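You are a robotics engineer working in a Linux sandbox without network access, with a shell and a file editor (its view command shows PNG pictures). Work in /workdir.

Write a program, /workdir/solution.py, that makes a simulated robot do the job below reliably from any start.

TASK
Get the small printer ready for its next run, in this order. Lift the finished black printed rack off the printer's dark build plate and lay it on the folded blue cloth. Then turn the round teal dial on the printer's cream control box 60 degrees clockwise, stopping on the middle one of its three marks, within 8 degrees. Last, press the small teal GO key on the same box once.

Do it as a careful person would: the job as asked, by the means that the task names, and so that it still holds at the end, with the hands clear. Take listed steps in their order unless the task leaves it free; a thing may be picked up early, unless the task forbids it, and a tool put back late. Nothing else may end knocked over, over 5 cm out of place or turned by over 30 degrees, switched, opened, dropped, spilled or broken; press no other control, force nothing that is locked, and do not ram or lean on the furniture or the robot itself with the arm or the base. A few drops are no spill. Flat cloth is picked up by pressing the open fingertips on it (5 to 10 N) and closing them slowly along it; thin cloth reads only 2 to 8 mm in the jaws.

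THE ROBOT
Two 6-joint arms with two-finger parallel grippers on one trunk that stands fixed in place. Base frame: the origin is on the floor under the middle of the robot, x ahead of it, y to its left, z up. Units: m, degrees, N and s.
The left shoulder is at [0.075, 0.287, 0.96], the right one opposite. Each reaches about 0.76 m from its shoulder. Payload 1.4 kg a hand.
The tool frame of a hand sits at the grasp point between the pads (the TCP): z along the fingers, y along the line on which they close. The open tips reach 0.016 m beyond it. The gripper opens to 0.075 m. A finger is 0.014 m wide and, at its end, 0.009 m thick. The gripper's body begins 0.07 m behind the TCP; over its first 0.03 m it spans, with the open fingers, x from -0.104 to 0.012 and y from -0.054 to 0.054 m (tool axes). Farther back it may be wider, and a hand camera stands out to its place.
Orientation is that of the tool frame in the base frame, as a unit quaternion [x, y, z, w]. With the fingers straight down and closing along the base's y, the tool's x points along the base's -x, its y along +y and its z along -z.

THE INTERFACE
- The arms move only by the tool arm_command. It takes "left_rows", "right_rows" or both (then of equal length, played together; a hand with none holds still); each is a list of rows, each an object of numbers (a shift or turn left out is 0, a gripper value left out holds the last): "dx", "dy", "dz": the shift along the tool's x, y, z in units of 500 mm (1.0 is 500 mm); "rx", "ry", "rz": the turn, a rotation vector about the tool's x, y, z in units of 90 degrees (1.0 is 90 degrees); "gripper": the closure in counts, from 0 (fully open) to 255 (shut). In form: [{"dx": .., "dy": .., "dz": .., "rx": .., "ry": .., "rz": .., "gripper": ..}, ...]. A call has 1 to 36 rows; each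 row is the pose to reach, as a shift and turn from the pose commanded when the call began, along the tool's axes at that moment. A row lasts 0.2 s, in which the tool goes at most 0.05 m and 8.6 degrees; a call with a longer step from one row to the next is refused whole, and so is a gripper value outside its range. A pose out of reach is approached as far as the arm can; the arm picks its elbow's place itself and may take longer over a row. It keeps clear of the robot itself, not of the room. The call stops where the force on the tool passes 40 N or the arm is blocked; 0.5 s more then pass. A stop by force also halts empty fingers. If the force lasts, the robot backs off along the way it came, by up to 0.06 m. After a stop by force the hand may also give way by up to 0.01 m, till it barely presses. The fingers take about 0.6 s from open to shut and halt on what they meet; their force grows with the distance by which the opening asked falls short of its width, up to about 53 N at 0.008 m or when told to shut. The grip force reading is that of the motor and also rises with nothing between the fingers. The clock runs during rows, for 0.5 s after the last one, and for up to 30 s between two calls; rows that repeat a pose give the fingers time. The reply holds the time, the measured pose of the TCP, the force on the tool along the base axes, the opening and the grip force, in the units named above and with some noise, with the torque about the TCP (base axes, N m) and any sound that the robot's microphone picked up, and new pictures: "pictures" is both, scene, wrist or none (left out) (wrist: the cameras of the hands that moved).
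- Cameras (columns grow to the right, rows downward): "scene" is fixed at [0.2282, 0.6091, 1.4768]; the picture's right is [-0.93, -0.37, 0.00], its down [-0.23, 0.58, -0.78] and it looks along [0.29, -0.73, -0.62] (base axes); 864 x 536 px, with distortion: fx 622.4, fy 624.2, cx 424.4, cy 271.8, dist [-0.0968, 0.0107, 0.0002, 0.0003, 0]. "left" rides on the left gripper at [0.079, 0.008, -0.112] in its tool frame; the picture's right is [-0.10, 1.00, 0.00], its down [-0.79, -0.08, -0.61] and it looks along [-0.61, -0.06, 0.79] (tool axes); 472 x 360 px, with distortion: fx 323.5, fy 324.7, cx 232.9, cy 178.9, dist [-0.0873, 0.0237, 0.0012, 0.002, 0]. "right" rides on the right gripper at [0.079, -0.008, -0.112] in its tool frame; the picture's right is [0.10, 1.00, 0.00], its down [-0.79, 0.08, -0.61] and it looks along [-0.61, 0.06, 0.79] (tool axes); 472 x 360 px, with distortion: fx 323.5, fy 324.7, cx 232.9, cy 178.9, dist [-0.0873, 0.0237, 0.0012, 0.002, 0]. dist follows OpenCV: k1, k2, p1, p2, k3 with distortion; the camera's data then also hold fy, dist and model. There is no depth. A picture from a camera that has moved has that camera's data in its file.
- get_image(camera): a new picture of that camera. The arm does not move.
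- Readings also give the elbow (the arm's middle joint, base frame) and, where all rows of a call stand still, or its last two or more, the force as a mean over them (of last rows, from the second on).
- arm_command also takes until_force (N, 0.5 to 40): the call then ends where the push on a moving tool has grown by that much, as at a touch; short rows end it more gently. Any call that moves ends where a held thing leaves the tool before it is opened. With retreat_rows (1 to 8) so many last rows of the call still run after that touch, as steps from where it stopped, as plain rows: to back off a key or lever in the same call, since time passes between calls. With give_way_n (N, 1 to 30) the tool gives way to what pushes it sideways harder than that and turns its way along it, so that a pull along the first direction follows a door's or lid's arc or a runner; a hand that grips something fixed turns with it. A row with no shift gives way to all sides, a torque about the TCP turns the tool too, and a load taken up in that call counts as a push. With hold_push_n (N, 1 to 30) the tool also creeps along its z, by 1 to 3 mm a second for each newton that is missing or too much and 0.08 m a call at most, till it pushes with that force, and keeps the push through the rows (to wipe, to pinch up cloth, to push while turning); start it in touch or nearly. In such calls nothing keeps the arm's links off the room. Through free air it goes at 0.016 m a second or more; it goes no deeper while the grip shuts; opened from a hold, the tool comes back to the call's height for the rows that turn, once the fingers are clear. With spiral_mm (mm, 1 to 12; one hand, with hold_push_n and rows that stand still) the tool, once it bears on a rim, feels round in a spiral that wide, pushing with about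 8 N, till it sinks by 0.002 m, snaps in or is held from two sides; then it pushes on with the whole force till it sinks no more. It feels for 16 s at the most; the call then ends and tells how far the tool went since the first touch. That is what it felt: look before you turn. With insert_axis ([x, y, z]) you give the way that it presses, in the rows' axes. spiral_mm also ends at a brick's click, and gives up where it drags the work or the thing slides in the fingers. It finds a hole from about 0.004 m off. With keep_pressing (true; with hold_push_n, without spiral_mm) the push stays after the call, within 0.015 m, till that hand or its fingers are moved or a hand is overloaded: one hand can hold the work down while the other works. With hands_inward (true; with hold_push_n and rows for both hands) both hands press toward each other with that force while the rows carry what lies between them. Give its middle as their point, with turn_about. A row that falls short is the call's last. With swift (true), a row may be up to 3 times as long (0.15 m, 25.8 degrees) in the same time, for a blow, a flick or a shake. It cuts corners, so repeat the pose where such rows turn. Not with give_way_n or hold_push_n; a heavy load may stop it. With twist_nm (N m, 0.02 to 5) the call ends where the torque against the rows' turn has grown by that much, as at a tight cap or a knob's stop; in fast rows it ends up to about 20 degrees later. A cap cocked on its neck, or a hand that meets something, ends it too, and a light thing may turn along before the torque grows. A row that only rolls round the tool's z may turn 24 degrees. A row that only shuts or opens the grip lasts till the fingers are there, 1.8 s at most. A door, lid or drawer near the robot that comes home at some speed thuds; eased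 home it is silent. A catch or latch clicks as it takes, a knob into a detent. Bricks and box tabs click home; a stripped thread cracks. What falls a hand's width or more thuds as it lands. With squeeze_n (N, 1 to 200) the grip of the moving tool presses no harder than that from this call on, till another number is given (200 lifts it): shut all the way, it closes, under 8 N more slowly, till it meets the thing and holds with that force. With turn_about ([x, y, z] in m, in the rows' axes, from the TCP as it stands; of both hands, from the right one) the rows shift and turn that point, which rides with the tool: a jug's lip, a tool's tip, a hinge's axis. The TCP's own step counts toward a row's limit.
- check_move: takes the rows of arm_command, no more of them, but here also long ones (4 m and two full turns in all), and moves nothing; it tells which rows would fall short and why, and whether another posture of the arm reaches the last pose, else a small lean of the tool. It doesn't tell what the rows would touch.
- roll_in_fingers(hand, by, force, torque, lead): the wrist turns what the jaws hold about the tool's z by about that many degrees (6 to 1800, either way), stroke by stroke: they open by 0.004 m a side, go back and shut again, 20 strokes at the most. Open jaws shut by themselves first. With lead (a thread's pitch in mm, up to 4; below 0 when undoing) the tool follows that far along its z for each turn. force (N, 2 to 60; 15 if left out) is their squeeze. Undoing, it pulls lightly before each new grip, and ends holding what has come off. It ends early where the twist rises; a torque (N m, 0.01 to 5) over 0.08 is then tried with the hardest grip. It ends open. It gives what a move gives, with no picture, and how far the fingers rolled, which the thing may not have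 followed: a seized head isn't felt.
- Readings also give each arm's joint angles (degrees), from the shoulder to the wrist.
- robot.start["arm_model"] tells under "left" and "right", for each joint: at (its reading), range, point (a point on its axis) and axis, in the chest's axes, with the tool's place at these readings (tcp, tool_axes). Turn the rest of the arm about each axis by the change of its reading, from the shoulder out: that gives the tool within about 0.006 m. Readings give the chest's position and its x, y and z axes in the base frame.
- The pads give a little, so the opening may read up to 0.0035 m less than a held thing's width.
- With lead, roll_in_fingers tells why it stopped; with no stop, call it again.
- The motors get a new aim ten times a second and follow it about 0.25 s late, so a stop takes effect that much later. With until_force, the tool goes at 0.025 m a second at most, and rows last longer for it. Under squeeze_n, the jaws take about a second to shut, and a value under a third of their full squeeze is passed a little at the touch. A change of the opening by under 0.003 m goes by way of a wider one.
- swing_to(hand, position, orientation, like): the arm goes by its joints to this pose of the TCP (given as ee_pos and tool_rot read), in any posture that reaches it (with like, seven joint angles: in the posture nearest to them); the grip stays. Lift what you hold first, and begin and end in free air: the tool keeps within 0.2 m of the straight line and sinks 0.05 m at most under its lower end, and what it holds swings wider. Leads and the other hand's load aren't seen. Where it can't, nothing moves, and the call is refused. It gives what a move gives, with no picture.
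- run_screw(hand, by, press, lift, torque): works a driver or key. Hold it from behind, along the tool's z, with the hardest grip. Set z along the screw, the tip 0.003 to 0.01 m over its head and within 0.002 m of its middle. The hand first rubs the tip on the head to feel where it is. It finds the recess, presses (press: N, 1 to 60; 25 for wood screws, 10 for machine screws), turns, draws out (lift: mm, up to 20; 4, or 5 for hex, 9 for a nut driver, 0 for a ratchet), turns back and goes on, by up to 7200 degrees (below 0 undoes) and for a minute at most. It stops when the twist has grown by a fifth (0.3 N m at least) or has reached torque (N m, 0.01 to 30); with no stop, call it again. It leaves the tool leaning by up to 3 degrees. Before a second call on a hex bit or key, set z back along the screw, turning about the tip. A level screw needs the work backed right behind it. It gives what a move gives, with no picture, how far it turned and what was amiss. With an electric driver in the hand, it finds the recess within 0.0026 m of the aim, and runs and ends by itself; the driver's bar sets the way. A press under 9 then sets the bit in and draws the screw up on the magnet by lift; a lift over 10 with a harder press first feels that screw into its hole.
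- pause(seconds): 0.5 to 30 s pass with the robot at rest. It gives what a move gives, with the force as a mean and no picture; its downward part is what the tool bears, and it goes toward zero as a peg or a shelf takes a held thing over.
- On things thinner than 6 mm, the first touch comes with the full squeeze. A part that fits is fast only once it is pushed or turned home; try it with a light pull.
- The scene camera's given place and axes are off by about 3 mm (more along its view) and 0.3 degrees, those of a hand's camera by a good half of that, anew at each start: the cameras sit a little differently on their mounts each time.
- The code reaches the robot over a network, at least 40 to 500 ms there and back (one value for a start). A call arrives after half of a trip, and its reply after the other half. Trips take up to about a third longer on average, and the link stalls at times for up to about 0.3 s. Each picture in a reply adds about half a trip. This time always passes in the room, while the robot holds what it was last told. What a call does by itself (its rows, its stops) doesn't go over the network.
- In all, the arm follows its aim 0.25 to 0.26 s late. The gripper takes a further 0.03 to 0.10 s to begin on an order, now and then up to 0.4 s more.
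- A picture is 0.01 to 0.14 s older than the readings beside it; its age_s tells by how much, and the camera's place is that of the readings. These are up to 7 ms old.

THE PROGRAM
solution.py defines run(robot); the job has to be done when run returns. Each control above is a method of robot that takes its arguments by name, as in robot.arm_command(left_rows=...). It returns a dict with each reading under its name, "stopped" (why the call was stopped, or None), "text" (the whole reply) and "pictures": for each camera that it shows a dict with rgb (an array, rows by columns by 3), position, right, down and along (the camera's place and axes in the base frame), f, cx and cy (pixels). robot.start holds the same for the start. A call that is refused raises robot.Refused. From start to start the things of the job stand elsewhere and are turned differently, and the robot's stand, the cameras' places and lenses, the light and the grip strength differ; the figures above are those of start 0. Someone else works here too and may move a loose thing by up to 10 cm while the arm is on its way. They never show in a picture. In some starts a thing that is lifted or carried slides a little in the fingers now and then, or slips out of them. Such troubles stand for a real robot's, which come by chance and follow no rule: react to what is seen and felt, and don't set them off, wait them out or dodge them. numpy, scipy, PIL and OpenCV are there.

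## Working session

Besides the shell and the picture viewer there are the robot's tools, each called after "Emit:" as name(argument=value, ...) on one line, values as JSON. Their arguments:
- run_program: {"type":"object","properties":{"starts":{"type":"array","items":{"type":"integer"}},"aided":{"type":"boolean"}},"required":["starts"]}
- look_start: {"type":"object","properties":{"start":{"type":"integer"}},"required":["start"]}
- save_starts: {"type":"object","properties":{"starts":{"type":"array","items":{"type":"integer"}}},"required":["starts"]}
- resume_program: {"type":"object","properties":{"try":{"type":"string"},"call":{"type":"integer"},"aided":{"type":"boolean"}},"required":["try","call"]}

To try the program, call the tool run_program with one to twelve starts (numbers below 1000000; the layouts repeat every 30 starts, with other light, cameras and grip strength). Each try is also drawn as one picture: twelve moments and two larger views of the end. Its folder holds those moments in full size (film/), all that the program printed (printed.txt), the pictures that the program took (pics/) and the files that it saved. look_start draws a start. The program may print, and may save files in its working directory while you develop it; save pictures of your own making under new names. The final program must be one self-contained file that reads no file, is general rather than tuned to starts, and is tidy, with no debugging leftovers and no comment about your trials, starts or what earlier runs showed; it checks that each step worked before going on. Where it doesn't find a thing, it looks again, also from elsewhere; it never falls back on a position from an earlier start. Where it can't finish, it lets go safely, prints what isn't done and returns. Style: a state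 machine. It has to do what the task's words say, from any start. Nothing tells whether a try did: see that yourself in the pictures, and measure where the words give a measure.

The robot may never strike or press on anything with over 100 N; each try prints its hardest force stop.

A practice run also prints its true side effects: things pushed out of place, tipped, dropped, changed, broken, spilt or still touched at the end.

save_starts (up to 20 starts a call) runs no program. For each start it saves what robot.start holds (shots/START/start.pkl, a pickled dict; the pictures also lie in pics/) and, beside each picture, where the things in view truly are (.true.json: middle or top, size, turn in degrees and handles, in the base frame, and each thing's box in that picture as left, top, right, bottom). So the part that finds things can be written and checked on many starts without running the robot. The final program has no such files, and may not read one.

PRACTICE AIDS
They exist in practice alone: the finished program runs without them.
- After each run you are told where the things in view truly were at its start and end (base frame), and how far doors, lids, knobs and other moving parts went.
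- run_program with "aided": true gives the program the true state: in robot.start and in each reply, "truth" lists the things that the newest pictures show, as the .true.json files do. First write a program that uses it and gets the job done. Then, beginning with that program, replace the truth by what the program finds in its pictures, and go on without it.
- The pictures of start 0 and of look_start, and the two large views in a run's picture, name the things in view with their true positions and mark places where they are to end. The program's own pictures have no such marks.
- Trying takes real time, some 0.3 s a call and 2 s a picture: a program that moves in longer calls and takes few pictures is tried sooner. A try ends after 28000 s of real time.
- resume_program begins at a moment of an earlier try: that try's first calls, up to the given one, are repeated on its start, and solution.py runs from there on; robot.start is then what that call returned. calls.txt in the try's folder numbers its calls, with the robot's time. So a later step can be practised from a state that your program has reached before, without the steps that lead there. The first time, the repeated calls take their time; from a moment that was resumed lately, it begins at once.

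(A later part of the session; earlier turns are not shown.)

View /workdir/runs/048_start494/film.png

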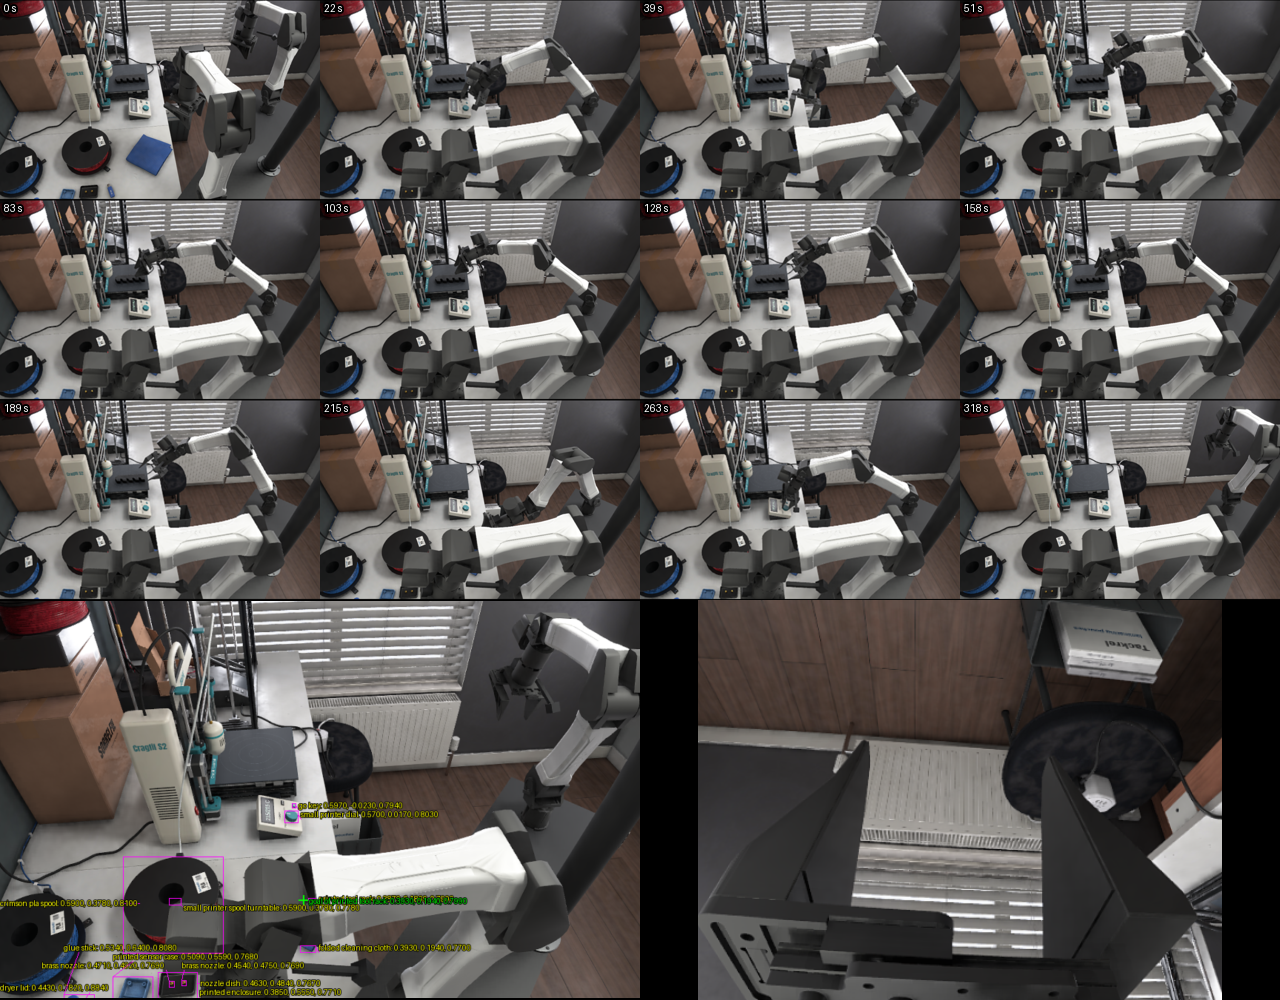

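```bash
cd /workdir && cat dev/src/80_job.py
```

```text
# ---------------------------------------------------------------- the job

class Job:
    """The state machine: each state does one step, checks it and returns the state that follows."""
    STEPS = ("lay the rack on the cloth", "turn the dial to its middle mark", "press GO")
    MOST_VISITS = 10            # of any one state
    PANEL_SIGHTINGS = 4         # with a hand's camera, before that hand touches anything
    ON_CLOTH = 0.035            # how far the rack may end from the middle of the cloth

    def __init__(self, robot):
        self.cell = Cell(robot)
        self.arm = self.cell.arms["right"]      # the arm at work; the other one is parked
        self.steps_done = 0
        self.looks = defaultdict(list)          # for each thing being sought: the places it has been sought from
        self.rack_hint = ON_PLATE               # where to look for the rack first
        self.dropped_at = None                  # about where the rack got loose, until it is set down again
        self.doubted = None                     # a pose of the rack that a check has called into question
        self.taken_at = None                    # the tool's pose when it took the rack
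        self.before_go = None                   # clicks heard and the display's text before the first stroke on GO

    def run(self):
        state, visits = self.find_printer, Counter()
        while state:
            visits[state] += 1
            state = self.attempt(state) if visits[state] <= self.MOST_VISITS else self.give_up()
        undone = self.STEPS[self.steps_done:]
        print("Not done: " + "; ".join(undone) if undone else "The printer is ready.")

    def attempt(self, state):
        try:
            return state()
        except (Trouble, self.cell.robot.Refused) as trouble:
            print(f"{state.__name__}: {trouble}")
            note('trouble', text=str(trouble))
            return self.recover

    def next_step(self):
        if not self.cell.survey.sightings:
            return self.find_printer
        return (self.find_things, self.turn_dial, self.press_go, self.clear_away)[self.steps_done]

    # Looking.

    def look_at(self, targets, earlier, near, far, room=0.04):
        """A hand picture of the first target that can be looked at.

        It is taken from above, or from a place unlike the earlier ones, to which it is added.
        """
        options = (self.cell.viewpoints(self.arm, target, near, far + farther, lowest * DEG, room)
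                   for target in targets for farther, lowest in ((0, 40), (0.15, 25)))
        q, bearings = next((option for option in options if len(option[0])), (None, None))
        if q is None:
            raise Trouble("there is no place to look from")
        places = np.c_[q, 4 * bearings]
        distances = [np.linalg.norm(places - other, axis=1) for other in earlier]
        merit = np.min(distances, 0) if earlier else 8 * bearings[:, 2]
        best = np.argmax(merit - 0.5 * np.linalg.norm(q - self.arm.joints(), axis=1))
        earlier.append(places[best])
        self.arm.travel(q[best])
        return self.cell.shoot(self.arm.hand)[0]

    def panel_views(self, most):
        """Views of the control panel from ever new places."""
        earlier = []
        for _ in range(most):
            view = self.cell.sight_panel(self.look_at([PANEL_MIDDLE], earlier, 0.20, 0.28))
            note('panel', ok=view is not None)
            if view:
                yield view

    def read_panel(self, read, most):
        """What a function reads off the first view of the panel in which it can, or None."""
        return next((value for value in map(read, self.panel_views(most)) if value is not None), None)

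    def locate_cloth(self):
        cell, earlier = self.cell, self.looks["cloth"]
        shots = cell.shoot("scene")
        for y in (0.23, 0.23, 0.33, 0.13, None):
            evidence = cloth_evidence([cell.view(shot) for shot in shots])
            cloth = search_cloth(evidence)
            match = cloth_match(evidence, cloth)
            note('cloth', cloth=cloth, match=match)
            if match > (0.72 if len(shots) < 3 else 0.35):
                cell.cloth = cloth
                earlier.clear()
                return
            if y is not None:
                targets = [cloth[:3, 3]] * int(match > 0.15) + [(0, y, DESK_Z), (0, 0.1, DESK_Z)]
                shots.append(self.look_at(targets, earlier, 0.28, 0.38))
        raise Trouble("the cloth is not to be seen")

    def likeliest_rack(self, views, guesses=()):
        """The rack's pose by these pictures, and how well it fits them."""
        cloth, dropped = self.cell.cloth, self.dropped_at is not None
        fits = [refine_rack(views, rack) for rack in [*guesses, *search_rack(views, shift(PLATE_Z * Z), PLATE)]]
        if dropped or (len(views) > 1 and max(fit for _, fit in fits) < 0.55):
            racks = search_rack(views, shift(DESK_Z * Z), (DESK_EDGE_X, 0.16, -0.1, 0.5))
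            racks += search_rack(views, cloth, (-0.08, 0.08, -0.08, 0.08))
            if dropped and len(views) > 1:
                racks += search_fallen_rack(views, self.dropped_at, SUPPORTS + [cloth_box(cloth)])
            fits += [refine_rack(views, rack) for rack in racks]
        note('racks', fits=sorted(fits, key=lambda fit: -fit[1])[:2])
        return max(fits, key=lambda fit: fit[1] + 0.05 * lies_level(fit[0]))

    def locate_rack(self):
        """Look from several places until the pictures agree on the rack."""
        cell, earlier = self.cell, self.looks["rack"]
        views = [cell.view(shot) for shot in cell.shoot("scene")]
        rack, fit = self.likeliest_rack(views)
        for place in [self.rack_hint] * 3 + [ON_PLATE, PANEL_MIDDLE, cell.cloth[:3, 3]]:
            before, targets = rack, [rack[:3, 3]] * int(fit > 0.5) + [place, PANEL_MIDDLE]
            views = views[-2:] + [cell.view(self.look_at(targets, earlier, 0.22, 0.32))]
            rack, fit = self.likeliest_rack(views, [before])
            if fit > 0.5 and len(views) > 2 and apart(rack, before) < 0.008:
                cell.rack, self.rack_hint = rack, rack[:3, 3]
                earlier.clear()
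                return
        raise Trouble("the rack is not to be seen")

    def rack_has_moved(self):
        rack = self.cell.rack
        if self.doubted is not None and apart(rack, self.doubted) < 0.01:
            return False
        scene, close_up = (self.cell.view(shot) for shot in self.cell.shoot("scene", self.arm.hand))
        seen, fit = max(self.likeliest_rack([scene], [rack]), refine_rack([close_up], rack), key=lambda fit: fit[1])
        note('hover', rack=rack, seen=seen, fit=fit, own=refine_rack([close_up], rack)[1])
        return fit < 0.45 or apart(seen, rack) > 0.015

    def cloth_has_moved(self):
        """Whether the cloth lies elsewhere than thought; if so, its pose is set right."""
        cell = self.cell
        evidence = cloth_evidence([cell.view(shot) for shot in cell.shoot("scene", self.arm.hand)])
        best = search_cloth(evidence)
        here, there = cloth_match(evidence, cell.cloth), cloth_match(evidence, best)
        note('overcloth', here=here, best=best, there=there, opening=self.arm.opening())
        if there < here + 0.08:
            return False
        cell.cloth = best
        return True

    def rack_is_on_cloth(self):
        place = apply(inv(self.cell.cloth), self.cell.rack[:3, 3])
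        return np.hypot(*place[:2]) < self.ON_CLOTH and abs(place[2]) < 0.03

    # Choosing the arm.

    def park(self, arm):
        """Fold an arm up beside the robot."""
        side = 1 if arm.hand == "left" else -1
        q = np.array([[side * azimuth, -15, 95, 70, 0, 0] for azimuth in (45, 30, 60, 15, 75)]) * DEG
        goal = q[np.minimum(arm.clearance(q), 0.06).argmax()]
        if abs(goal - arm.joints()).max() > 10 * DEG:
            arm.travel(goal)

    def work_with(self, arm):
        """Park the other arm and calibrate this one on the panel."""
        self.park(self.cell.partner(arm))
        self.arm = arm
        views = self.panel_views(3 * self.PANEL_SIGHTINGS)
        while self.cell.survey.count(arm.hand) < self.PANEL_SIGHTINGS:
            if next(views, None) is None:
                raise Trouble(f"the {arm.hand} camera does not make out the control panel")

    def ablest(self, plan):
        """The best score of a plan and its arm; the one at work keeps the job unless the other is much better."""
        options = [(plan(arm)[0], arm) for arm in self.cell.arms.values()]
        return max(options, key=lambda option: option[0] + 0.5 * (option[1] is self.arm))

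    def planned(self, plan):
        """Put the ablest arm to work and return its touch."""
        score, arm = self.ablest(plan)
        if score == NO_PLAN:
            raise Trouble("it is out of reach of both arms")
        if arm is self.arm:
            return plan(arm)[1]
        self.work_with(arm)
        return self.planned(plan)

    # Touching.

    def hover(self, touch):
        target = backed_off(touch, HOVER)
        if self.arm.load is None:
            self.arm.travel(self.arm.solve(target)[0])
        else:
            self.arm.carry(target)
        self.arm.settle(target)

    def line_up(self, touch):
        """From the hover down to just above the thing."""
        self.arm.line_up(backed_off(touch, 0.03))

    def rise(self, height=HOVER):
        """Lift the hand; a held rack that reaches in under the gantry is drawn out as well."""
        arm = self.arm
        target = backed_off(arm.tool(), height)
        if arm.load is not None:
            target = shift(min(0.195 - apply(target @ arm.load, RACK_BOX)[:, 0].max(), 0) * X) @ target
        arm.trim = np.zeros(6)
        arm.glide(target, pace=0.3)

    def holding_rack(self):
        return self.arm.load is not None and 0.05 < self.arm.opening() < 0.071

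    def set_down(self, touch):
        """From the hover: lower the rack until it bears, and let it go."""
        arm = self.arm
        self.line_up(touch)
        arm.land(above(touch, -0.003))
        note('down', height=-arm.miss(touch)[5], opening=arm.opening())
        if not self.holding_rack():
            raise Trouble("the rack has slipped out")
        arm.grip(FULL_OPENING)
        self.cell.rack, arm.load = touch @ arm.load, None
        self.rack_hint, self.dropped_at = self.cell.rack[:3, 3], None
        self.rise()

    def put_back(self):
        """Return a held rack to where it was taken."""
        if self.holding_rack():
            self.hover(self.taken_at)
            self.set_down(self.taken_at)

    def lower_rack(self):
        """Lower a held rack onto whatever is under it."""
        arm = self.arm
        while self.holding_rack() and arm.bearing() < 2 * arm.BEARING:
            arm.send(above(arm.order, np.array([-0.005, -0.01])))

    def let_go(self):
        """Open the hand and lift it clear."""
        arm = self.arm
        if arm.load is not None:
            self.dropped_at, arm.load = arm.tool() @ arm.load, None
            self.rack_hint = self.dropped_at[:3, 3] * (1, 1, 0) + PANEL[:3, 3]
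        if arm.opening() > 0.01:
            arm.grip(min(arm.opening() + 0.02, FULL_OPENING))
        if arm.clearance(arm.joints()) < 0.025:
            self.rise()
        arm.grip(FULL_OPENING)

    def stroke_key(self, touch):
        """Bear on the key in small steps until it clicks.

        A quick or a hard stroke makes it bounce, and so does a sideways move, at which the soft arm dips.
        So the hand lines up well above the key and then goes only straight down and straight up.
        """
        cell, arm = self.cell, self.arm
        clicks = cell.clicks
        arm.grip(0)
        self.hover(touch)
        arm.line_up(above(touch, 0.018))
        while cell.clicks == clicks and arm.bearing() < 0.03 and arm.miss(touch)[5] < 0.008:
            arm.send(above(arm.order, np.array([-0.003, -0.006])))
        note('press', bearing=arm.bearing(), tool=arm.tool(), touch=touch)
        arm.send(above(arm.order, np.array([0.03, 0.05, 0.06])))
        arm.grip(FULL_OPENING)

    # The states.

    def find_printer(self):
        cell = self.cell
        if cell.sight_panel(cell.shoot("scene")[0]):
            return self.find_things
        for arm in cell.arms.values():
            self.park(cell.partner(arm))
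            self.arm = arm
            for y in (0, 0.12, -0.12, 0.25, -0.25):
                shot = self.look_at([(0.53, y, 0.8)], self.looks["printer"], 0.3, 0.42, room=0.02)
                if cell.sight_panel(shot) or cell.sight_panel(cell.shoot("scene")[0]):
                    return self.find_things
        raise Trouble("the control panel is not to be seen")

    def find_things(self):
        cell = self.cell
        self.work_with(self.arm)
        self.locate_cloth()
        self.locate_rack()
        if self.rack_is_on_cloth() and self.dropped_at is None:
            return self.check_rack
        rack = upright(cell.rack)
        options = [(*self.ablest(lambda arm: plan_pick(arm, rack, cell.cloth)), self.pick_rack)]
        if options[0][0] < 0:
            options.append((*self.ablest(lambda arm: plan_drawing(arm, rack, cell.cloth)), self.draw_rack))
        note('options', scores=[option[0] for option in options])
        score, arm, state = max(options, key=lambda option: option[0])
        if score == NO_PLAN:
            raise Trouble("the rack is out of reach of both arms")
        if arm is not self.arm:
            self.work_with(arm)
            return self.find_things
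        return state

    def draw_rack(self):
        """Draw a rack that leaves the fingers no room to a freer place, and look at it anew."""
        cell, arm = self.cell, self.arm
        _, touch, way = plan_drawing(arm, upright(cell.rack), cell.cloth)
        arm.grip(0)
        self.hover(touch)
        self.line_up(touch)
        height = arm.land(above(touch, -0.012))
        note('press', height=height, bearing=arm.bearing(), tool=arm.tool(), touch=touch)
        if not 0.002 < height < 0.025:
            raise Trouble("the fingertips did not come down on the rack")
        arm.drag(way)
        note('drawn', way=way * 1000, bearing=arm.bearing(), tool=arm.tool(), touch=shift(way) @ touch)
        self.dropped_at = shift(way) @ cell.rack
        self.rack_hint = self.dropped_at[:3, 3]
        self.rise()
        arm.grip(FULL_OPENING)
        return self.find_things

    def pick_rack(self):
        cell, arm = self.cell, self.arm
        rack = upright(cell.rack)
        touch = rack @ plan_pick(arm, rack, cell.cloth)[1]
        arm.grip(FULL_OPENING)
        self.hover(touch)
        self.line_up(touch)
        if self.rack_has_moved():
            self.doubted = cell.rack
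            raise Trouble("the rack is no longer where it was")
        height = arm.land(above(touch, 0.002))
        note('down', height=height)
        arm.caution = arm.caution + 0.004 if height > 0.009 else 0.0
        if arm.caution:
            raise Trouble("the fingers did not get down beside the rack")
        arm.grip(0)
        note('shut', opening=arm.opening(), tool=arm.tool(), touch=touch, grip=inv(rack) @ touch)
        self.taken_at = arm.tool()
        arm.load, cell.rack = inv(straightened(inv(rack) @ self.taken_at)), None
        if not self.holding_rack():
            raise Trouble("the fingers did not close on the rack")
        self.rise()
        return self.lay_rack

    def lay_rack(self):
        arm = self.arm
        if not self.holding_rack():
            raise Trouble("the rack has slipped out")
        scores, racks = plan_laying(arm, inv(arm.load)[None], self.cell.cloth)
        if scores[0] == NO_PLAN:
            self.put_back()
            raise Trouble("the cloth is out of reach with this grip")
        touch = racks[0] @ inv(arm.load)
        self.hover(touch)
        if self.cloth_has_moved():
            return self.lay_rack
        self.set_down(touch)
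        return self.check_rack

    def check_rack(self):
        cell = self.cell
        views = [cell.view(self.look_at([cell.rack[:3, 3]], [], 0.25, 0.35)), cell.view(cell.shoot("scene")[0])]
        cell.cloth = search_cloth(cloth_evidence(views))
        options = [cell.rack, cell.rack @ UPTURN, *search_rack(views, cell.cloth, (-0.05, 0.05, -0.05, 0.05))]
        rack, fit = max((refine_rack(views, rack) for rack in options), key=lambda fit: fit[1])
        note('laid', fit=fit, rack=rack, cloth=cell.cloth)
        if fit > 0.5:
            cell.rack = rack
        if fit <= 0.5 or not self.rack_is_on_cloth():
            raise Trouble("the rack does not lie on the middle of the cloth")
        self.steps_done = 1
        return self.turn_dial

    def turn_dial(self):
        angle = self.read_panel(pointer_angle, 6)
        note('pointer', angle=angle)
        if angle is None:
            raise Trouble("the dial's pointer is not to be seen")
        stroke = DIAL_MIDDLE_MARK - angle
        if abs(stroke) < 3 * DEG:
            self.steps_done = 2
            return self.press_go
        touch = self.planned(lambda arm: plan_dial(arm, stroke))
        arm = self.arm
        arm.grip(DIAL_OPENING)
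        self.hover(touch)
        self.line_up(touch)
        height = arm.land(touch)
        note('down', height=height)
        if height > 0.004:
            raise Trouble("the fingers did not get down beside the dial")
        arm.grip(0)
        note('shut', opening=arm.opening(), tool=arm.tool(), touch=touch)
        if abs(arm.opening() - 2 * DIAL_RADIUS) > 0.006:
            raise Trouble("the fingers did not close on the dial")
        arm.follow(on_dial(touch, np.linspace(0, stroke, 40)), pace=0.5)
        arm.relax()
        arm.grip(2 * DIAL_RADIUS + 0.01)
        self.rise()
        arm.grip(FULL_OPENING)
        return self.turn_dial

    def press_go(self):
        """Stroke the key unless its click or a new text on the display shows that it has been pressed."""
        cell = self.cell
        touch = self.planned(plan_key)
        if self.before_go is None:
            self.before_go = cell.clicks, self.read_panel(display_text, 3)
        else:
            clicks, text = self.before_go
            now = self.read_panel(display_text, 3)
            changed = text is not None and now is not None and text @ now < 0.65
            note('display', same=None if text is None or now is None else text @ now, clicks=cell.clicks - clicks)
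            if cell.clicks > clicks + 1:
                print("press_go: the key clicked more than once")
            if changed or cell.clicks > clicks:
                self.steps_done = 3
                return self.clear_away
        self.stroke_key(touch)
        return self.press_go

    def clear_away(self):
        self.park(self.arm)

    def recover(self):
        """Get the hand free and take up the open step again."""
        self.cell.wait()
        if not self.holding_rack():
            self.let_go()
            return self.next_step()
        if self.arm.clearance(self.arm.joints()) < 0.015:
            self.rise(0.03)
        return self.lay_rack

    def give_up(self):
        """Set down what is held and take the hand away; each part is tried even if the one before fails."""
        for part in (self.put_back, self.lower_rack, self.let_go, self.clear_away):
            self.attempt(part)


def run(robot):
    Job(robot).run()
```

```bash
cd /workdir && cp solution.py dev/final_048.py && cat dev/b.sh dev/final.sh dev/rec.py dev/mkres.py && cat dev/src/60_arm.py
```

```text
cd /workdir; cat dev/src/*.py dev/rec.py > solution.py; python -c "import ast;ast.parse(open(\"solution.py\").read())"
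cd /workdir; cat dev/src/*.py | grep -v "^ *note(" > solution.py; python -c "import ast;ast.parse(open(\"solution.py\").read())"


# ---- dev recorder
import pickle as _pickle, time as _time, traceback as _tb
_run = run
class _Rec:
    def __init__(s, robot):
        s.robot = robot; s.start = robot.start; s.Refused = robot.Refused; s.log = [("start", {}, robot.start)]
    def __getattr__(s, name):
        def call(**kw):
            r = getattr(s.robot, name)(**kw)
            s.log.append((name, kw, r))
            return r
        return call
NOTES = []
def note(tag, **kw):
    NOTES.append((tag, len(_REC.log), kw))
def run(robot):
    global _REC
    _REC = _Rec(robot)
    try:
        _run(_REC)
    except Exception:
        _tb.print_exc()
        print(_tb.format_exc())
    finally:
        _pickle.dump((_REC.log, NOTES), open("log.pkl", "wb"))
"""python dev/mkres.py RUN CALL tail.py : solution.py that resumes RUN at CALL with its calibration, runs experiment(job)"""
from rp import *
import base64
run,call,tail=sys.argv[1],int(sys.argv[2]),sys.argv[3]
log,notes=load(run); c,S=cell_of(log,notes,('panel','pointer'),upto=call+1)
st=dict(survey=c.survey.__dict__,order={},cloth=None,rack=None)
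for hand in HANDS:
    o=tool_pose(log[0][2],hand)
    for name,kw,r in log[1:call+1]:
        rows=kw.get(hand+'_rows')
        if rows:
            o=o@from_vector(np.array([rows[-1].get(k,0) for k in ('rx','ry','rz','dx','dy','dz')])*np.repeat([90*DEG,0.5],3))
            if r['stopped']: o=tool_pose(r,hand)
    st['order'][hand]=o
for tag,i,kw in notes:
    if i<=call+1:
        if tag=='cloth': st['cloth']=kw['cloth']
        if tag in('hover','laid'): st['rack']=kw['rack']
        if tag=='racks': st['rack']=kw['fits'][0][0]
src=''.join(open(f).read() for f in sorted(glob.glob('dev/src/*.py')))
src+=f'''
import pickle,base64
STATE=pickle.loads(base64.b64decode({base64.b64encode(pickle.dumps(st))!r}))
def _sv(self,start): self.__dict__.update(STATE['survey'])
Survey.__init__=_sv
def run(robot):
    job=Job(robot)
    for h,a in job.cell.arms.items(): a.order=STATE['order'][h]
    job.cell.cloth,job.cell.rack=STATE['cloth'],STATE['rack']
    np.set_printoptions(precision=1,suppress=True,linewidth=200)
    experiment(job)
'''+open(tail).read()+open('dev/rec.py').read()
open('solution.py','w').write(src)
# ---------------------------------------------------------------- moving

class Arm:
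    """One arm: where it is, where it has room, and its motions. Poses are true ones, in the printer's frame."""
    ROW_SHIFT, ROW_TURN = 0.04, 7 * DEG
    MOST_TRIM = np.r_[[4 * DEG] * 3, 0.018, 0.018, 0.022]
    CLOSE = np.r_[[1.2 * DEG] * 3, 0.0012, 0.0012, 0.003]
    BEARING = 0.014         # an order this far below the tool is more than the joints' friction explains

    def __init__(self, cell, hand):
        self.cell, self.hand = cell, hand
        self.order = tool_pose(cell.reply, hand)    # the commanded pose, as the motors would read it
        self.trim = np.zeros(6)                     # what the order adds to the aim, as the soft joints lag
        self.load = None                            # the held rack, in the tool's frame
        self.caution = 0.0                          # more room to be kept at a touch, since the hand met something

    # Where it is.

    def joints(self, reply=None):
        reading = tool_pose(reply or self.cell.reply, self.hand)
        return inverse(inv(self.cell.survey.read_root[self.hand]) @ reading) + self.cell.survey.arm(self.hand)[1]

    def tool(self):
        return self.cell.survey.tool(self.hand, tool_pose(self.cell.reply, self.hand))

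    def opening(self, reply=None):
        return (reply or self.cell.reply)[self.hand + "_opening"]

    def balls(self, reply=None):
        return arm_balls(self.cell.survey.arm(self.hand)[0], self.joints(reply), self.opening(reply))

    # Where it has room.

    def solve(self, tools):
        """Joint values for these tool poses, and how far each is from the joints' limits."""
        root, offsets, _ = self.cell.survey.arm(self.hand)
        q = inverse(inv(root) @ tools)
        return q, np.where(q[..., 2] > 0, joint_room(q - offsets), -1)

    def place_of(self, q):
        return self.cell.survey.arm(self.hand)[0] @ forward(q)

    def clearance(self, q, opening=None, touching=False):
        """Distance of the arm and its load from the room and from the other arm.

        At a touch, the fingertips, the rack and the other arm do not count.
        """
        opening = self.opening() if opening is None else opening
        centres, radii = arm_balls(self.cell.survey.arm(self.hand)[0], q, opening)
        if touching:
            return (box_gaps(centres, self.cell.obstacles(rack=False)) - radii)[..., FINGERTIP_BALLS:].min(-1)
        if self.load is not None:
            centres = np.concatenate([centres, apply(self.place_of(q) @ self.load, RACK_BALLS)], -2)
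            radii = np.r_[radii, np.full(len(RACK_BALLS), RACK_HEIGHT / 2)]
        gaps = box_gaps(centres, self.cell.obstacles())
        for centre, radius in zip(*self.cell.partner(self).balls()):
            gaps = np.minimum(gaps, np.linalg.norm(centres - centre, axis=-1) - radius - 0.02)
        return (gaps - radii).min(-1)

    def _route(self, start, goal, vias, joints_of, room):
        """Joint values along a free way of up to three straight legs, or None.

        The legs are straight in some coordinates that joints_of turns into joint values. Close to its
        ends, the way needs no more room than there is at them.
        """
        ends = joints_of(np.array([start, goal]))
        end_gaps = self.clearance(ends)

        def passable(starts, stops):
            q = joints_of(np.linspace(starts, stops, 25, axis=-2))
            wanted = (end_gaps - 0.003 + 0.05 * np.linalg.norm(q[..., None, :] - ends, axis=-1)).min(-1)
            inside = joint_room(q) > min(joint_room(ends).min(), 5 * DEG) - DEG
            return (inside & (self.clearance(q) >= np.minimum(wanted, room))).all(-1)

        def way(*corners):
            return joints_of(np.vstack([np.linspace(a, b, 60) for a, b in zip(corners, corners[1:])]))

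        if passable(start, goal):
            return way(start, goal)
        vias = vias[joint_room(joints_of(vias)) > 6 * DEG]
        vias = vias[self.clearance(joints_of(vias)) > room]
        vias = vias[np.argsort(np.linalg.norm(joints_of(vias)[:, None] - ends, axis=-1).sum(1))]
        firsts, lasts = [], []
        for batch in np.array_split(vias, len(vias) // 20 + 1) if len(vias) else []:
            out, back = passable(start, batch), passable(batch, goal)
            if (out & back).any():
                return way(start, batch[out & back][0], goal)
            firsts, lasts = firsts + list(batch[out]), lasts + list(batch[back])
        for first in firsts[:10] if lasts else []:
            free = passable(first, np.array(lasts[:20]))
            if free.any():
                return way(start, first, lasts[free.argmax()], goal)
        return None

    def route(self, goal, room):
        """A free way to these joint values, or None."""
        start, random = self.joints(), np.random.default_rng(0)
        vias = start + (goal - start) * random.random((600, 1))
        vias = vias + random.normal(size=(600, 6)) * random.uniform(5, 45, (600, 1)) * DEG
        return self._route(start, goal, vias, lambda q: q, room)

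    def level_route(self, target, room, passage=None):
        """A free way to a tool pose on which the load stays level and over the desk, or None.

        With a passage, it keeps behind the control box.
        """
        here, random = self.tool() @ self.load, np.random.default_rng(0)
        heading = yawed(yaw_of(here))
        start, goal = to_vector(np.array([here, target @ self.load]) @ inv(heading))
        if passage is None:
            vias = start + (goal - start) * random.random((300, 1))
            vias = (vias + random.normal(size=(300, 6)) * (0, 0, 0.3, 0.04, 0.04, 0.03)) * (0, 0, 1, 1, 1, 1)
        else:
            vias = to_vector(passage @ inv(heading)).reshape(-1, 6)

        def joints_of(v):
            q = self.solve(from_vector(v) @ heading @ inv(self.load))[0]
            if passage is not None:
                (front, right), (_, left) = passage[:, 0, :2, 3]
                q[(v[..., 3] < front - 0.002) & (v[..., 4] > right + 1e-6) & (v[..., 4] < left - 1e-6)] = np.nan
            return q

        return self._route(start, goal, vias[vias[:, 3] > DESK_EDGE_X + 0.07], joints_of, room)

    # Its motions.

    def _order_for(self, tools):
        root, offsets, _ = self.cell.survey.arm(self.hand)
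        local = inv(root) @ tools
        q = inverse(local)
        return self.cell.survey.read_root[self.hand] @ forward(q - offsets) @ inv(forward(q)) @ local

    def _trimmed(self, orders):
        return pose(turn(self.trim[:3])[:3, :3] @ orders[..., :3, :3], orders[..., :3, 3] + self.trim[3:])

    def send(self, orders, grip=None):
        """One call through these commanded poses; a stop raises Trouble."""
        steps = to_vector(inv(self.order) @ orders) / np.repeat([90 * DEG, 0.5], 3)
        rows = [dict(zip(("rx", "ry", "rz", "dx", "dy", "dz"), map(float, step))) for step in steps]
        if grip is not None:
            rows = [dict(row, gripper=grip) for row in rows]
        reply = self.cell.take(self.cell.robot.arm_command(**{self.hand + "_rows": rows}))
        self.order = orders[-1]
        if reply["stopped"]:
            self.order, self.trim = tool_pose(reply, self.hand), np.zeros(6)
            raise Trouble(f"the {self.hand} arm was stopped: {reply['stopped']}")

    def follow(self, tools, pace=1.0):
        """Pass through closely spaced tool poses, starting and stopping softly."""
        orders = self._trimmed(self._order_for(tools))
        lead = to_vector(inv(orders[0]) @ self.order)
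        orders = orders @ from_vector(np.linspace(1, 0, len(orders))[:, None] * lead)
        steps = to_vector(inv(orders[:-1]) @ orders[1:])
        cost = np.maximum(np.linalg.norm(steps[:, :3], axis=1) / self.ROW_TURN,
                          np.linalg.norm(steps[:, 3:], axis=1) / self.ROW_SHIFT)
        spent = np.r_[0, np.cumsum(cost + 1e-9)] / pace
        speeds = np.ones(int(spent[-1]) + 3)
        speeds[[1, -2]], speeds[[0, -1]] = 0.7, 0.3
        marks = np.interp(np.cumsum(speeds) / speeds.sum() * spent[-1], spent, np.arange(len(orders)))
        index = np.minimum(marks.astype(int), len(steps) - 1)
        rows = orders[index] @ from_vector(steps[index] * (marks - index)[:, None])
        for part in np.array_split(rows, len(rows) // 25 + 1):
            self.send(part)

    def travel(self, goal, room=0.035):
        """Go to these joint values by a free way; a load is carried slowly."""
        for wanted in (room, room / 2):
            way = self.route(goal, wanted)
            if way is not None:
                self.trim = np.zeros(6)
                return self.follow(self.place_of(way), 1.0 if self.load is None else 0.5)
        raise Trouble(f"the {self.hand} arm has no free way")

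    def carry(self, target):
        """Bring the load to a tool pose: level and behind the control box, as far as that can be done."""
        for passage in PASSAGES + [None]:
            way = self.level_route(target, 0.025 if passage is None else 0.007, passage)
            if way is not None:
                self.trim = np.zeros(6)
                return self.follow(self.place_of(way), 0.5)
        self.travel(self.solve(target)[0], 0.025)

    def glide(self, target, pace):
        """Go straight to a tool pose."""
        self.follow(between(self.tool(), target, np.linspace(0, 1, 30)), pace)

    def miss(self, target):
        """The turn and the shift, along the base's axes, that still lead to a tool pose."""
        wanted, reading = self._order_for(target), tool_pose(self.cell.reply, self.hand)
        return np.r_[to_vector(wanted @ inv(reading))[:3], wanted[:3, 3] - reading[:3, 3]]

    def bearing(self):
        """How far the order lies below the tool: a measure of how hard it bears on something."""
        return tool_pose(self.cell.reply, self.hand)[2, 3] - self.order[2, 3]

    def settle(self, target):
        """In free air: add to the order until the tool is at the target."""
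        for _ in range(6):
            miss = self.miss(target)
            if (abs(miss) < self.CLOSE).all():
                break
            self.trim = np.clip(self.trim + miss, -self.MOST_TRIM, self.MOST_TRIM)
            self.send(between(self.order, self._trimmed(self._order_for(target)), np.array([0.5, 1])))

    def line_up(self, target):
        self.glide(target, pace=0.3)
        self.settle(target)

    def land(self, target):
        """Sink to the target or onto what is in the way, bearing on it lightly. Returns the height that is left."""
        self.glide(above(target, 0.003), pace=0.2)
        for _ in range(5):
            height, bearing = -self.miss(target)[5], self.bearing()
            if height < 0.001 or bearing > self.BEARING:
                break
            step = min(height + 0.002, self.BEARING + 0.003 - bearing)
            self.trim[5] -= step
            self.send(above(self.order, -step * np.array([0.5, 1])))
        return -self.miss(target)[5]

    def drag(self, way):
        """Move sideways while bearing on something; what friction holds back is made up in a second stroke."""
        target = shift(way) @ self.tool()
        for _ in range(2):
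            self.send(shift(np.outer(np.linspace(0.2, 1, 5), self.miss(target)[3:] * (1, 1, 0))) @ self.order)

    def relax(self):
        """Stop bearing on what is held or touched, so that the hand does not spring when it lets go."""
        self.trim = np.zeros(6)
        self.send(between(self.order, tool_pose(self.cell.reply, self.hand), np.array([0.5, 1])))

    def grip(self, opening):
        self.send(np.array([self.order] * 2), round(255 * (1 - opening / FULL_OPENING)))


class Cell:
    """The robot, its newest readings and what is known of the room."""

    def __init__(self, robot):
        self.robot, self.reply = robot, robot.start
        self.survey = Survey(robot.start)
        self.arms = {hand: Arm(self, hand) for hand in HANDS}
        self.rack = self.cloth = None       # their poses, while they are known to lie somewhere
        self.clicks = 0                     # heard so far

    def take(self, reply):
        self.reply = reply
        self.clicks += str(reply.get("heard")).count("click")
        return reply

    def wait(self):
        self.take(self.robot.pause(seconds=0.5))

    def partner(self, arm):
        return next(other for other in self.arms.values() if other is not arm)

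    def obstacles(self, rack=True):
        base = self.survey.base()
        boxes = [(base, low, high) for low, high in TRUNK] + (FURNITURE if self.survey.sightings else UNSEEN_ROOM)
        if self.cloth is not None:
            boxes.append(cloth_box(self.cloth))
        if rack and self.rack is not None:
            boxes.append((self.rack, RACK_BOX.min(0), RACK_BOX.max(0)))
        return boxes

    def shoot(self, *cameras):
        """New pictures with the arms at rest, each as (camera, picture, readings)."""
        self.wait()
        return [(name, self.robot.get_image(camera=name)["pictures"][name], self.reply) for name in cameras]

    def view(self, shot):
        name, picture, reply = shot
        view = View(picture, self.survey.camera(name, picture_pose(picture)))
        for hand, arm in self.arms.items():
            if hand == name:
                for solid in hand_solids(arm.opening(reply)):
                    view.hide_solid(apply(inv(self.survey.arm(hand)[2]), solid))
            else:
                centres, radii = arm.balls(reply)
                view.hide_balls(centres, radii + 0.008)
        return view

    def sight_panel(self, shot):
        """Take the panel in a picture into the survey. Returns the view, placed by the panel, or None."""
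        view = self.view(shot)
        for place in aim_at_panel(view) + [view.place] if self.survey.sightings else search_panel(view):
            fit = fit_panel(view, place)
            if fit:
                self.survey.add(shot[0], picture_pose(shot[1]), *fit)
                view.place = fit[0]
                return view
        return None

    def viewpoints(self, arm, target, near, far, lowest, room):
        """Joint values at which the hand's camera has a clear look at the target, and the camera's bearings from it."""
        random, count = np.random.default_rng(len(self.survey.sightings)), 6000
        down = np.arcsin(random.uniform(np.sin(lowest), 1, count))
        axes = yawed(random.uniform(0, 2 * np.pi, count)) @ turn(np.outer(down + np.pi / 2, Y))
        eyes = target - axes[:, :3, 2] * random.uniform(near, far, (count, 1))
        cameras = shift(eyes) @ axes @ yawed(random.uniform(0, 2 * np.pi, count)) @ turn(-14 * DEG * X)
        q, joints_room = arm.solve(cameras @ inv(self.survey.arm(arm.hand)[2]))
        q, eyes = q[joints_room > 7 * DEG], eyes[joints_room > 7 * DEG]
        sight_lines = eyes[:, None] + (target - eyes[:, None]) * np.linspace(0, 0.8, 9)[:, None]
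        hidden = box_gaps(sight_lines, FURNITURE).min(1, initial=1) < 0.015 if self.survey.sightings else False
        good = (arm.clearance(q) > room) & ~np.asarray(hidden)
        return q[good], unit(eyes[good] - target)
```

```bash
cd /workdir && cat dev/src/70_plans.py; cat dev/xk7.py; cat dev/t23.py; cat dev/chk.py
```

```text
# ---------------------------------------------------------------- choosing how to take hold

HOVER = 0.05            # every touch is made in a straight line from this far above
DIAL_OPENING = 0.050
NO_PLAN = -np.inf       # the score of what cannot be done


def leaning(heading, pitch, spot):
    """Tool poses that lean about the closing line, the fingertips on z = 0 and a spot of the tool over the origin."""
    tools = turn(np.outer(np.pi / 2 + pitch, Y))
    ahead = (tools[:, 0, :3] * spot).sum(1)
    height = TIP_REACH * np.sin(pitch) + TIP_HALF_WIDTH * abs(np.cos(pitch))
    return yawed(heading) @ shift(np.c_[-ahead, 0 * ahead, height]) @ tools


def backed_off(tools, distance):
    """Tool poses raised as steeply as can be done without a shift along the closing line."""
    line = tools[..., :3, 1]
    return shift(distance * unit(Z - line * line[..., 2:])) @ tools


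def tips_get_down(touches, opening, obstacles):
    """Whether the fingertips pass all obstacles on their way down to these touches, and do not sink in there."""
    tips = hand_balls(opening)[:FINGERTIP_BALLS]
    return np.all([box_gaps(apply(backed_off(touches, height), tips[:, :3]), obstacles) - tips[:, 3] > gap
                   for height, gap in ((0, -0.0025), (0.014, 0.002), (0.028, 0.002))], (0, -1))


def ease(arm, touches, opening, approach=HOVER):
    """How well an arm gets to these touches and to where it approaches them from: 1 is at ease, 0 just barely."""
    q, room = arm.solve(np.stack([touches, backed_off(touches, approach)]))
    score = np.minimum(room.min(0) / (12 * DEG), 1)
    score[score > 0] *= tips_get_down(touches[score > 0], opening, arm.cell.obstacles(rack=False))
    gaps = arm.clearance(q[:, score > 0], opening, touching=True)
    score[score > 0] = np.minimum(score[score > 0], (gaps.min(0, initial=1) - 0.004 - arm.caution) / 0.014)
    return score


def rated(easiness, merit):
    """A plan's score: its ease and its other merits, or NO_PLAN where the arm does not get there."""
    return np.where(easiness > 0, easiness + merit, NO_PLAN)


def plan_laying(arm, grips, cloth):
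    """For each grip (the tool in the rack's frame): the score of the best way to lay the rack, and its pose then."""
    yaw, back = grid(np.arange(0, 360, 7.5) * DEG, (0, -0.015, 0.015))
    racks = cloth @ yawed(yaw) @ shift(np.outer(back, X))
    centred, diagonal = -20 * abs(back), 0.05 * abs(np.sin(2 * yaw))
    score = rated(ease(arm, racks @ grips[:, None], RACK_WIDTH), centred + diagonal)
    return score.max(1), racks[score.argmax(1)]


def passes_box(arm, grips):
    """For each grip: whether the rack can be carried past behind the control box."""
    return ease(arm, PASSAGES[0] @ grips[:, None, None], RACK_WIDTH, 0).max(2).min(1) > 0.65


def upright(rack):
    """The hand takes a rack that lies on its back as it would take an upright one in its place."""
    return rack if rack[2, 2] > 0 else rack @ UPTURN


def rack_grips(skews, lifts):
    """Grips across the rack's width (the tool in the rack's frame), each with a merit.

    The arms reach the rack only with the hand leaning along it. A skewed grip takes it by one end
    and lets the closing fingers turn it straight; a lifted one stays above its underside.
    """
    backs, pitches = np.arange(0, 0.081, 0.008), np.arange(0, 111, 3) * DEG
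    side, skew, lift, back, pitch = grid((0, np.pi), skews, lifts, backs, pitches)
    spots = yawed(side) @ shift(np.outer(lift, Z) - np.outer(back, X)) @ yawed(skew)
    ahead, across, _ = np.moveaxis(apply(inv(spots), RACK_TOP_EDGES[0][::3]), -1, 0)
    tip = TIP_REACH * np.cos(pitch) + TIP_HALF_WIDTH * np.sin(pitch)
    heel = tip - 2 * TIP_HALF_WIDTH * np.sin(pitch) - (RACK_HEIGHT - lift) / np.tan(np.clip(pitch, DEG, 45 * DEG))

    def span(margin):
        inside = (ahead < tip[:, None] + margin) & (ahead > heel[:, None] - margin)
        return np.where(inside, across, 1).min(1), np.where(inside, across, -1).max(1)

    (low, high), (sure_low, sure_high) = span(0.004), span(-0.008)
    fits = (high - low < FULL_OPENING - 0.006) & (sure_high - sure_low > RACK_WIDTH - 0.007)
    fits &= (pitch > 16 * DEG) | (back > 0.03)      # or else the rack's end meets the palm
    grips = spots @ shift(np.outer((low + high) / 2, Y)) @ leaning(0 * side, pitch, np.zeros(3))
    awkwardness = 0.3 * (back / 0.06) ** 2 + 60 * np.maximum(high - low - RACK_WIDTH, 0) + abs(skew) + 40 * lift
    return grips[fits], (0.1 * np.sin(pitch) - awkwardness)[fits]


def straightened(grip):
    """A grip as it is once the fingers have turned the rack straight and centred it."""
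    skew = wrap(np.arctan2(-grip[0, 1], grip[1, 1]), np.pi)
    return pose(yawed(-skew)[:3, :3] @ grip[:3, :3], grip[:3, 3] * (1, 0, 1))


def plan_pick(arm, rack, cloth):
    """The best grip on the lying rack that also lets it be laid on the cloth, as (score, grip).

    Plain grips are tried first, and awkward ones only until a good one is found.
    """
    best = NO_PLAN, None
    skews = np.arange(-24, 25, 4) * DEG
    for grips, merit in (rack_grips(*kinds) for kinds in (([0], [0]), (skews, [0]), (skews, (0.004, 0.008)))):
        score = ease(arm, rack @ grips, FULL_OPENING)
        tried = [k for k in np.argsort(-(score + merit)) if score[k] > 0][:150]
        if tried:
            held = np.array([straightened(grip) for grip in grips[tried]])
            laying = plan_laying(arm, held, cloth)[0]
            total = np.minimum(score[tried], laying - 0.05) + merit[tried] + 0.4 * passes_box(arm, held)
            best = max(best, (total.max(), grips[tried][total.argmax()]), key=lambda plan: plan[0])
        if best[0] > 0.7:
            break
    return best


def drawn(rack, along, ways):
    """The rack's poses once a spot along it has been drawn these ways, with its other end trailing."""
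    spot, tail = apply(rack, np.outer((along, -0.075 * np.sign(along)), X))
    swing = np.angle((spot + ways - tail) @ (1, 1j, 0) / ((spot - tail) @ (1, 1j, 0)))
    return shift(spot + ways) @ yawed(swing) @ shift(-spot) @ rack


def plan_drawing(arm, rack, cloth):
    """The best way to draw a hemmed-in rack free under the shut fingertips, as (score, tool pose, way).

    It leads to where either arm has a grip, or else toward the cloth.
    """
    best, (grips, merit) = (NO_PLAN, None, None), rack_grips([0], [0])
    heading, pitch = grid(np.arange(0, 360, 12) * DEG, np.arange(30, 91, 6) * DEG)
    ways = level(np.vstack([circle(length, 12) for length in (0.018, 0.035)]), 0)
    rise = 0.5 / max(abs(rack[2, 1]) / RACK_WIDTH, abs(rack[2, 2]) / RACK_HEIGHT)
    for along in (-0.06, -0.02, 0.02, 0.06):
        spot = apply(rack, (along, 0, RACK_HEIGHT / 2)) + rise * Z
        touches = shift(spot) @ leaning(heading, pitch, TIP_REACH * Z)
        at_first = ease(arm, touches, 0)
        for way, moved in zip(ways, drawn(rack, along, ways)) if at_first.max() > 0 else []:
            score = rated(np.minimum(at_first, ease(arm, shift(way) @ touches, 0)), 0.5 * np.sin(pitch))
            if score.max() > NO_PLAN and box_gaps(apply(moved, RACK_BALLS), arm.cell.obstacles(rack=False)).min() > 0:
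                grip = max(rated(ease(a, moved @ grips, FULL_OPENING), merit).max() for a in arm.cell.arms.values())
                onward = way @ unit(cloth[:3, 3] - spot)
                total = max(grip, -0.5) - 1.5 + 10 * abs(along) + 0.2 * score.max() + 3 * onward
                best = max(best, (total, touches[score.argmax()], way), key=lambda plan: plan[0])
    return best


def on_dial(tools, angle):
    """Tool poses turned about the dial's axis."""
    return PANEL @ yawed(angle) @ inv(PANEL) @ tools


def plan_dial(arm, stroke):
    """The best grip on the dial for turning it by that angle, as (score, tool pose)."""
    heading, pitch = grid(np.arange(0, 360, 6) * DEG, np.arange(35, 116, 5) * DEG)
    grips = PANEL @ shift(0.003 * Z) @ leaning(heading, pitch, 0.011 * Z)       # clear of the raised marks
    easiness = ease(arm, on_dial(grips, np.linspace(0, stroke, 4)[:, None]), DIAL_OPENING).min(0)
    steep, off_keys = np.sin(pitch), 0.1 * abs(np.sin(heading + stroke / 2))
    score = rated(easiness, steep + off_keys)
    return score.max(), grips[score.argmax()]


def plan_key(arm):
    """The best pose of the shut fingers on the GO key, as (score, tool pose); leaning fingers skid."""
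    heading, pitch = grid(np.arange(0, 360, 6) * DEG, np.arange(35, 116, 5) * DEG)
    lowest_edge = np.outer(np.clip(np.cos(pitch) / 0.25, -1, 1), TIP_HALF_WIDTH * X) + TIP_REACH * Z
    touches = PANEL @ shift(GO_KEY) @ leaning(heading, pitch, lowest_edge)
    steep, along_key = 6 * np.sin(pitch), 0.1 * abs(np.sin(heading))
    score = rated(ease(arm, touches, 0), steep + along_key)
    return score.max(), touches[score.argmax()]



def experiment(job):
    cell=job.cell; rng=np.random.default_rng(1)
    touch=job.planned(plan_key); arm=job.arm
    print(arm.hand,'q',arm.solve(touch)[0]/DEG,'axis',touch[:3,2]*100)
    arm.grip(0); job.hover(touch)
    res={s:[] for s in STYLES}
    for rep in range(REPS):
      for style in STYLES:
        arm.trim=np.zeros(6)
        t=shift(np.r_[rng.normal(0,0.0015,2),0])@touch
        arm.glide(shift(np.r_[rng.normal(0,0.012,2),0.02])@backed_off(t,HOVER),0.6)
        arm.glide(backed_off(t,HOVER),0.6); arm.settle(backed_off(t,HOVER))
        c0=cell.clicks
        arm.line_up(above(t,0.018)); c1=cell.clicks
        while cell.clicks==c0 and arm.bearing()<0.03 and arm.miss(t)[5]<0.008:
            arm.send(above(arm.order,np.array([-0.003,-0.006])))
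        if 'more' in style: arm.send(above(arm.order,np.array([-0.002,-0.004])))
        c2=cell.clicks
        if 'old' in style: job.rise()
        if 'brisk' in style: arm.send(above(arm.order,np.array([0.03,0.05,0.06])))
        if 'soft' in style: arm.send(above(arm.order,np.array([0.003,0.01,0.02,0.03,0.04,0.05])))
        if 'shoulder' in style:
            R=cell.survey.read_root[arm.hand]; local=inv(R)@arm.order; q0=inverse(local)
            arm.send(R@forward(q0-np.outer([2.5,4.5,5.5],np.eye(6)[1])*DEG)@inv(forward(q0))@local)
        res[style].append('P'*(c1-c0)+str(c2-c1)+'+'*(cell.clicks-c2))
    for s in STYLES: print(s,' '.join(res[s]))
from rp import *
def trace(run,show=True):
    log,notes=load(run)
    ps=[(i,kw) for t,i,kw in notes if t=='press' and 'height' not in kw]
    if not ps: return
    i1,kw=ps[0]; touch=kw['touch']
    c,S=cell_of(log,notes,('panel','pointer'),upto=i1)
    order={h:tool_pose(log[0][2],h) for h in HANDS}; rows_out=[]
    for i,(name,k,r) in enumerate(log[:i1+1]):
        for h in HANDS:
            rows=k.get(h+'_rows')
            if rows:
                order[h]=order[h]@from_vector(np.array([rows[-1].get(x,0) for x in ('rx','ry','rz','dx','dy','dz')])*np.repeat([90*DEG,0.5],3))
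                if r['stopped']: order[h]=tool_pose(r,h)
                T=c.survey.tool(h,tool_pose(r,h)); O=c.survey.tool(h,order[h])
                if i>i1-16 and np.linalg.norm((T-touch)[:3,3])<0.07:
                    rows_out.append((i,len(rows),(T-touch)[:3,3]*1000,(O-touch)[:3,3]*1000,np.degrees(to_vector(T@inv(touch))[:3]),r[h+'_wrist_force'],r.get('heard')))
    if show:
        print('==',run,'tool z axis',touch[:3,2]*100)
        for x in rows_out: print(*x)
    return rows_out
if __name__=='__main__':
    for run in sys.argv[1:]: trace(run)
"""python dev/chk.py NNN : clicks, stops and troubles of each try of a batch"""
from lg import *
import os
for d in sorted(glob.glob(f'runs/{sys.argv[1]}_start*')):
    run=os.path.basename(d); log,notes=load(run)
    ev=[f"{i}:{r['heard']}" for i,(n,k,r) in enumerate(log) if r.get('heard')]
    st=[f"{i}:{r['stopped'][:70]}" for i,(n,k,r) in enumerate(log) if r.get('stopped')]
    pr=[(i,np.round((kw['tool']-kw['touch'])[:3,3]*1000,1).tolist()) for t,i,kw in notes if t=='press']
    print(run,ev,st,'press',pr,'display',[(round(kw['same'],2) if kw['same'] is not None else None,kw['clicks']) for t,i,kw in notes if t=='display'])
```

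```bash
cd /workdir && sh dev/b.sh && wc -l solution.py
```

```text
1721 solution.py
```

Emit:
run_program(starts=[494])

```text
start 494: the program ran to its end; ended at 215 s after 114 calls; force stops 0; side effects: none; picture: runs/049_start494/film.png
truly, at the start (base frame, m): printed tool rack middle [0.755, -0.063, 0.86], turned 45.0 degrees; folded cleaning cloth middle [0.393, 0.194, 0.77], turned 10.0 degrees; small printer dial middle [0.57, 0.017, 0.803], turned to 0.0 degrees (shut 0.0, open 120.0); go key middle [0.597, -0.023, 0.794], slid to -0.0 (shut 0.0, open 0.002); usb stick middle [0.403, 0.424, 0.764], turned -25.0 degrees
truly, at the end (base frame, m): printed tool rack middle [0.389, 0.199, 0.79], turned 61.0 degrees; folded cleaning cloth middle [0.393, 0.194, 0.77], turned 10.0 degrees; small printer dial middle [0.57, 0.017, 0.803], turned to 60.1 degrees (shut 0.0, open 120.0); go key middle [0.597, -0.023, 0.794], slid to -0.0 (shut 0.0, open 0.002); printed enclosure middle [0.385, 0.555, 0.771], turned -45.0 degrees; usb stick middle [0.403, 0.424, 0.764], turned -25.0 degrees; brass nozzle middle [0.454, 0.475, 0.769], turned -45.0 degrees; nozzle dish middle [0.463, 0.484, 0.767], turned 45.0 degrees; brass nozzle middle [0.471, 0.492, 0.769], turned -45.0 degrees; printed sensor case middle [0.509, 0.559, 0.768], turned -54.0 degrees; dryer lid middle [0.443, 0.782, 0.884], turned to -0.0 degrees (shut 0.0, open 95.0); glue stick middle [0.534, 0.64, 0.808], turned -45.0 degrees; crimson pla spool middle [0.59, 0.378, 0.81], turned -25.0 degrees; small printer spool turntable middle [0.59, 0.378, 0.778], turned to -0.0 degrees (shut 0.0, open 360.0)
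truly, parts that move: small printer dial turns from 0 (shut) to 120 (open) degrees: 0 at the start, 0 to 60.1 on the way, 60.1 at the end; go key slides from 0 (shut) to 2 (open) mm: -0 at the start, -0 to 2 on the way, -0 at the end; dryer lid turns from 0 (shut) to 95 (open) degrees: -0 at the start, -0 to -0 on the way, -0 at the end; small printer spool turntable turns from 0 (shut) to 360 (open) degrees: -0 at the start, -0 to -0 on the way, -0 at the end; small printer type key slides from 0 (shut) to 2 (open) mm: -0 at the start, -0 to -0 on the way, -0 at the end; small printer head slides from -15 (shut) to 210 (open) mm: 0 at the start, 0 to 0 on the way, 0 at the end; small printer power switch turns from -12 (shut) to 12 (open) degrees: 12 at the start, 12 to 12 on the way, 12 at the end; small printer bed slides from 0 (shut) to 170 (open) mm: 0 at the start, 0 to 0 on the way, 0 at the end
press_go: the key clicked more than once
The printer is ready.
```

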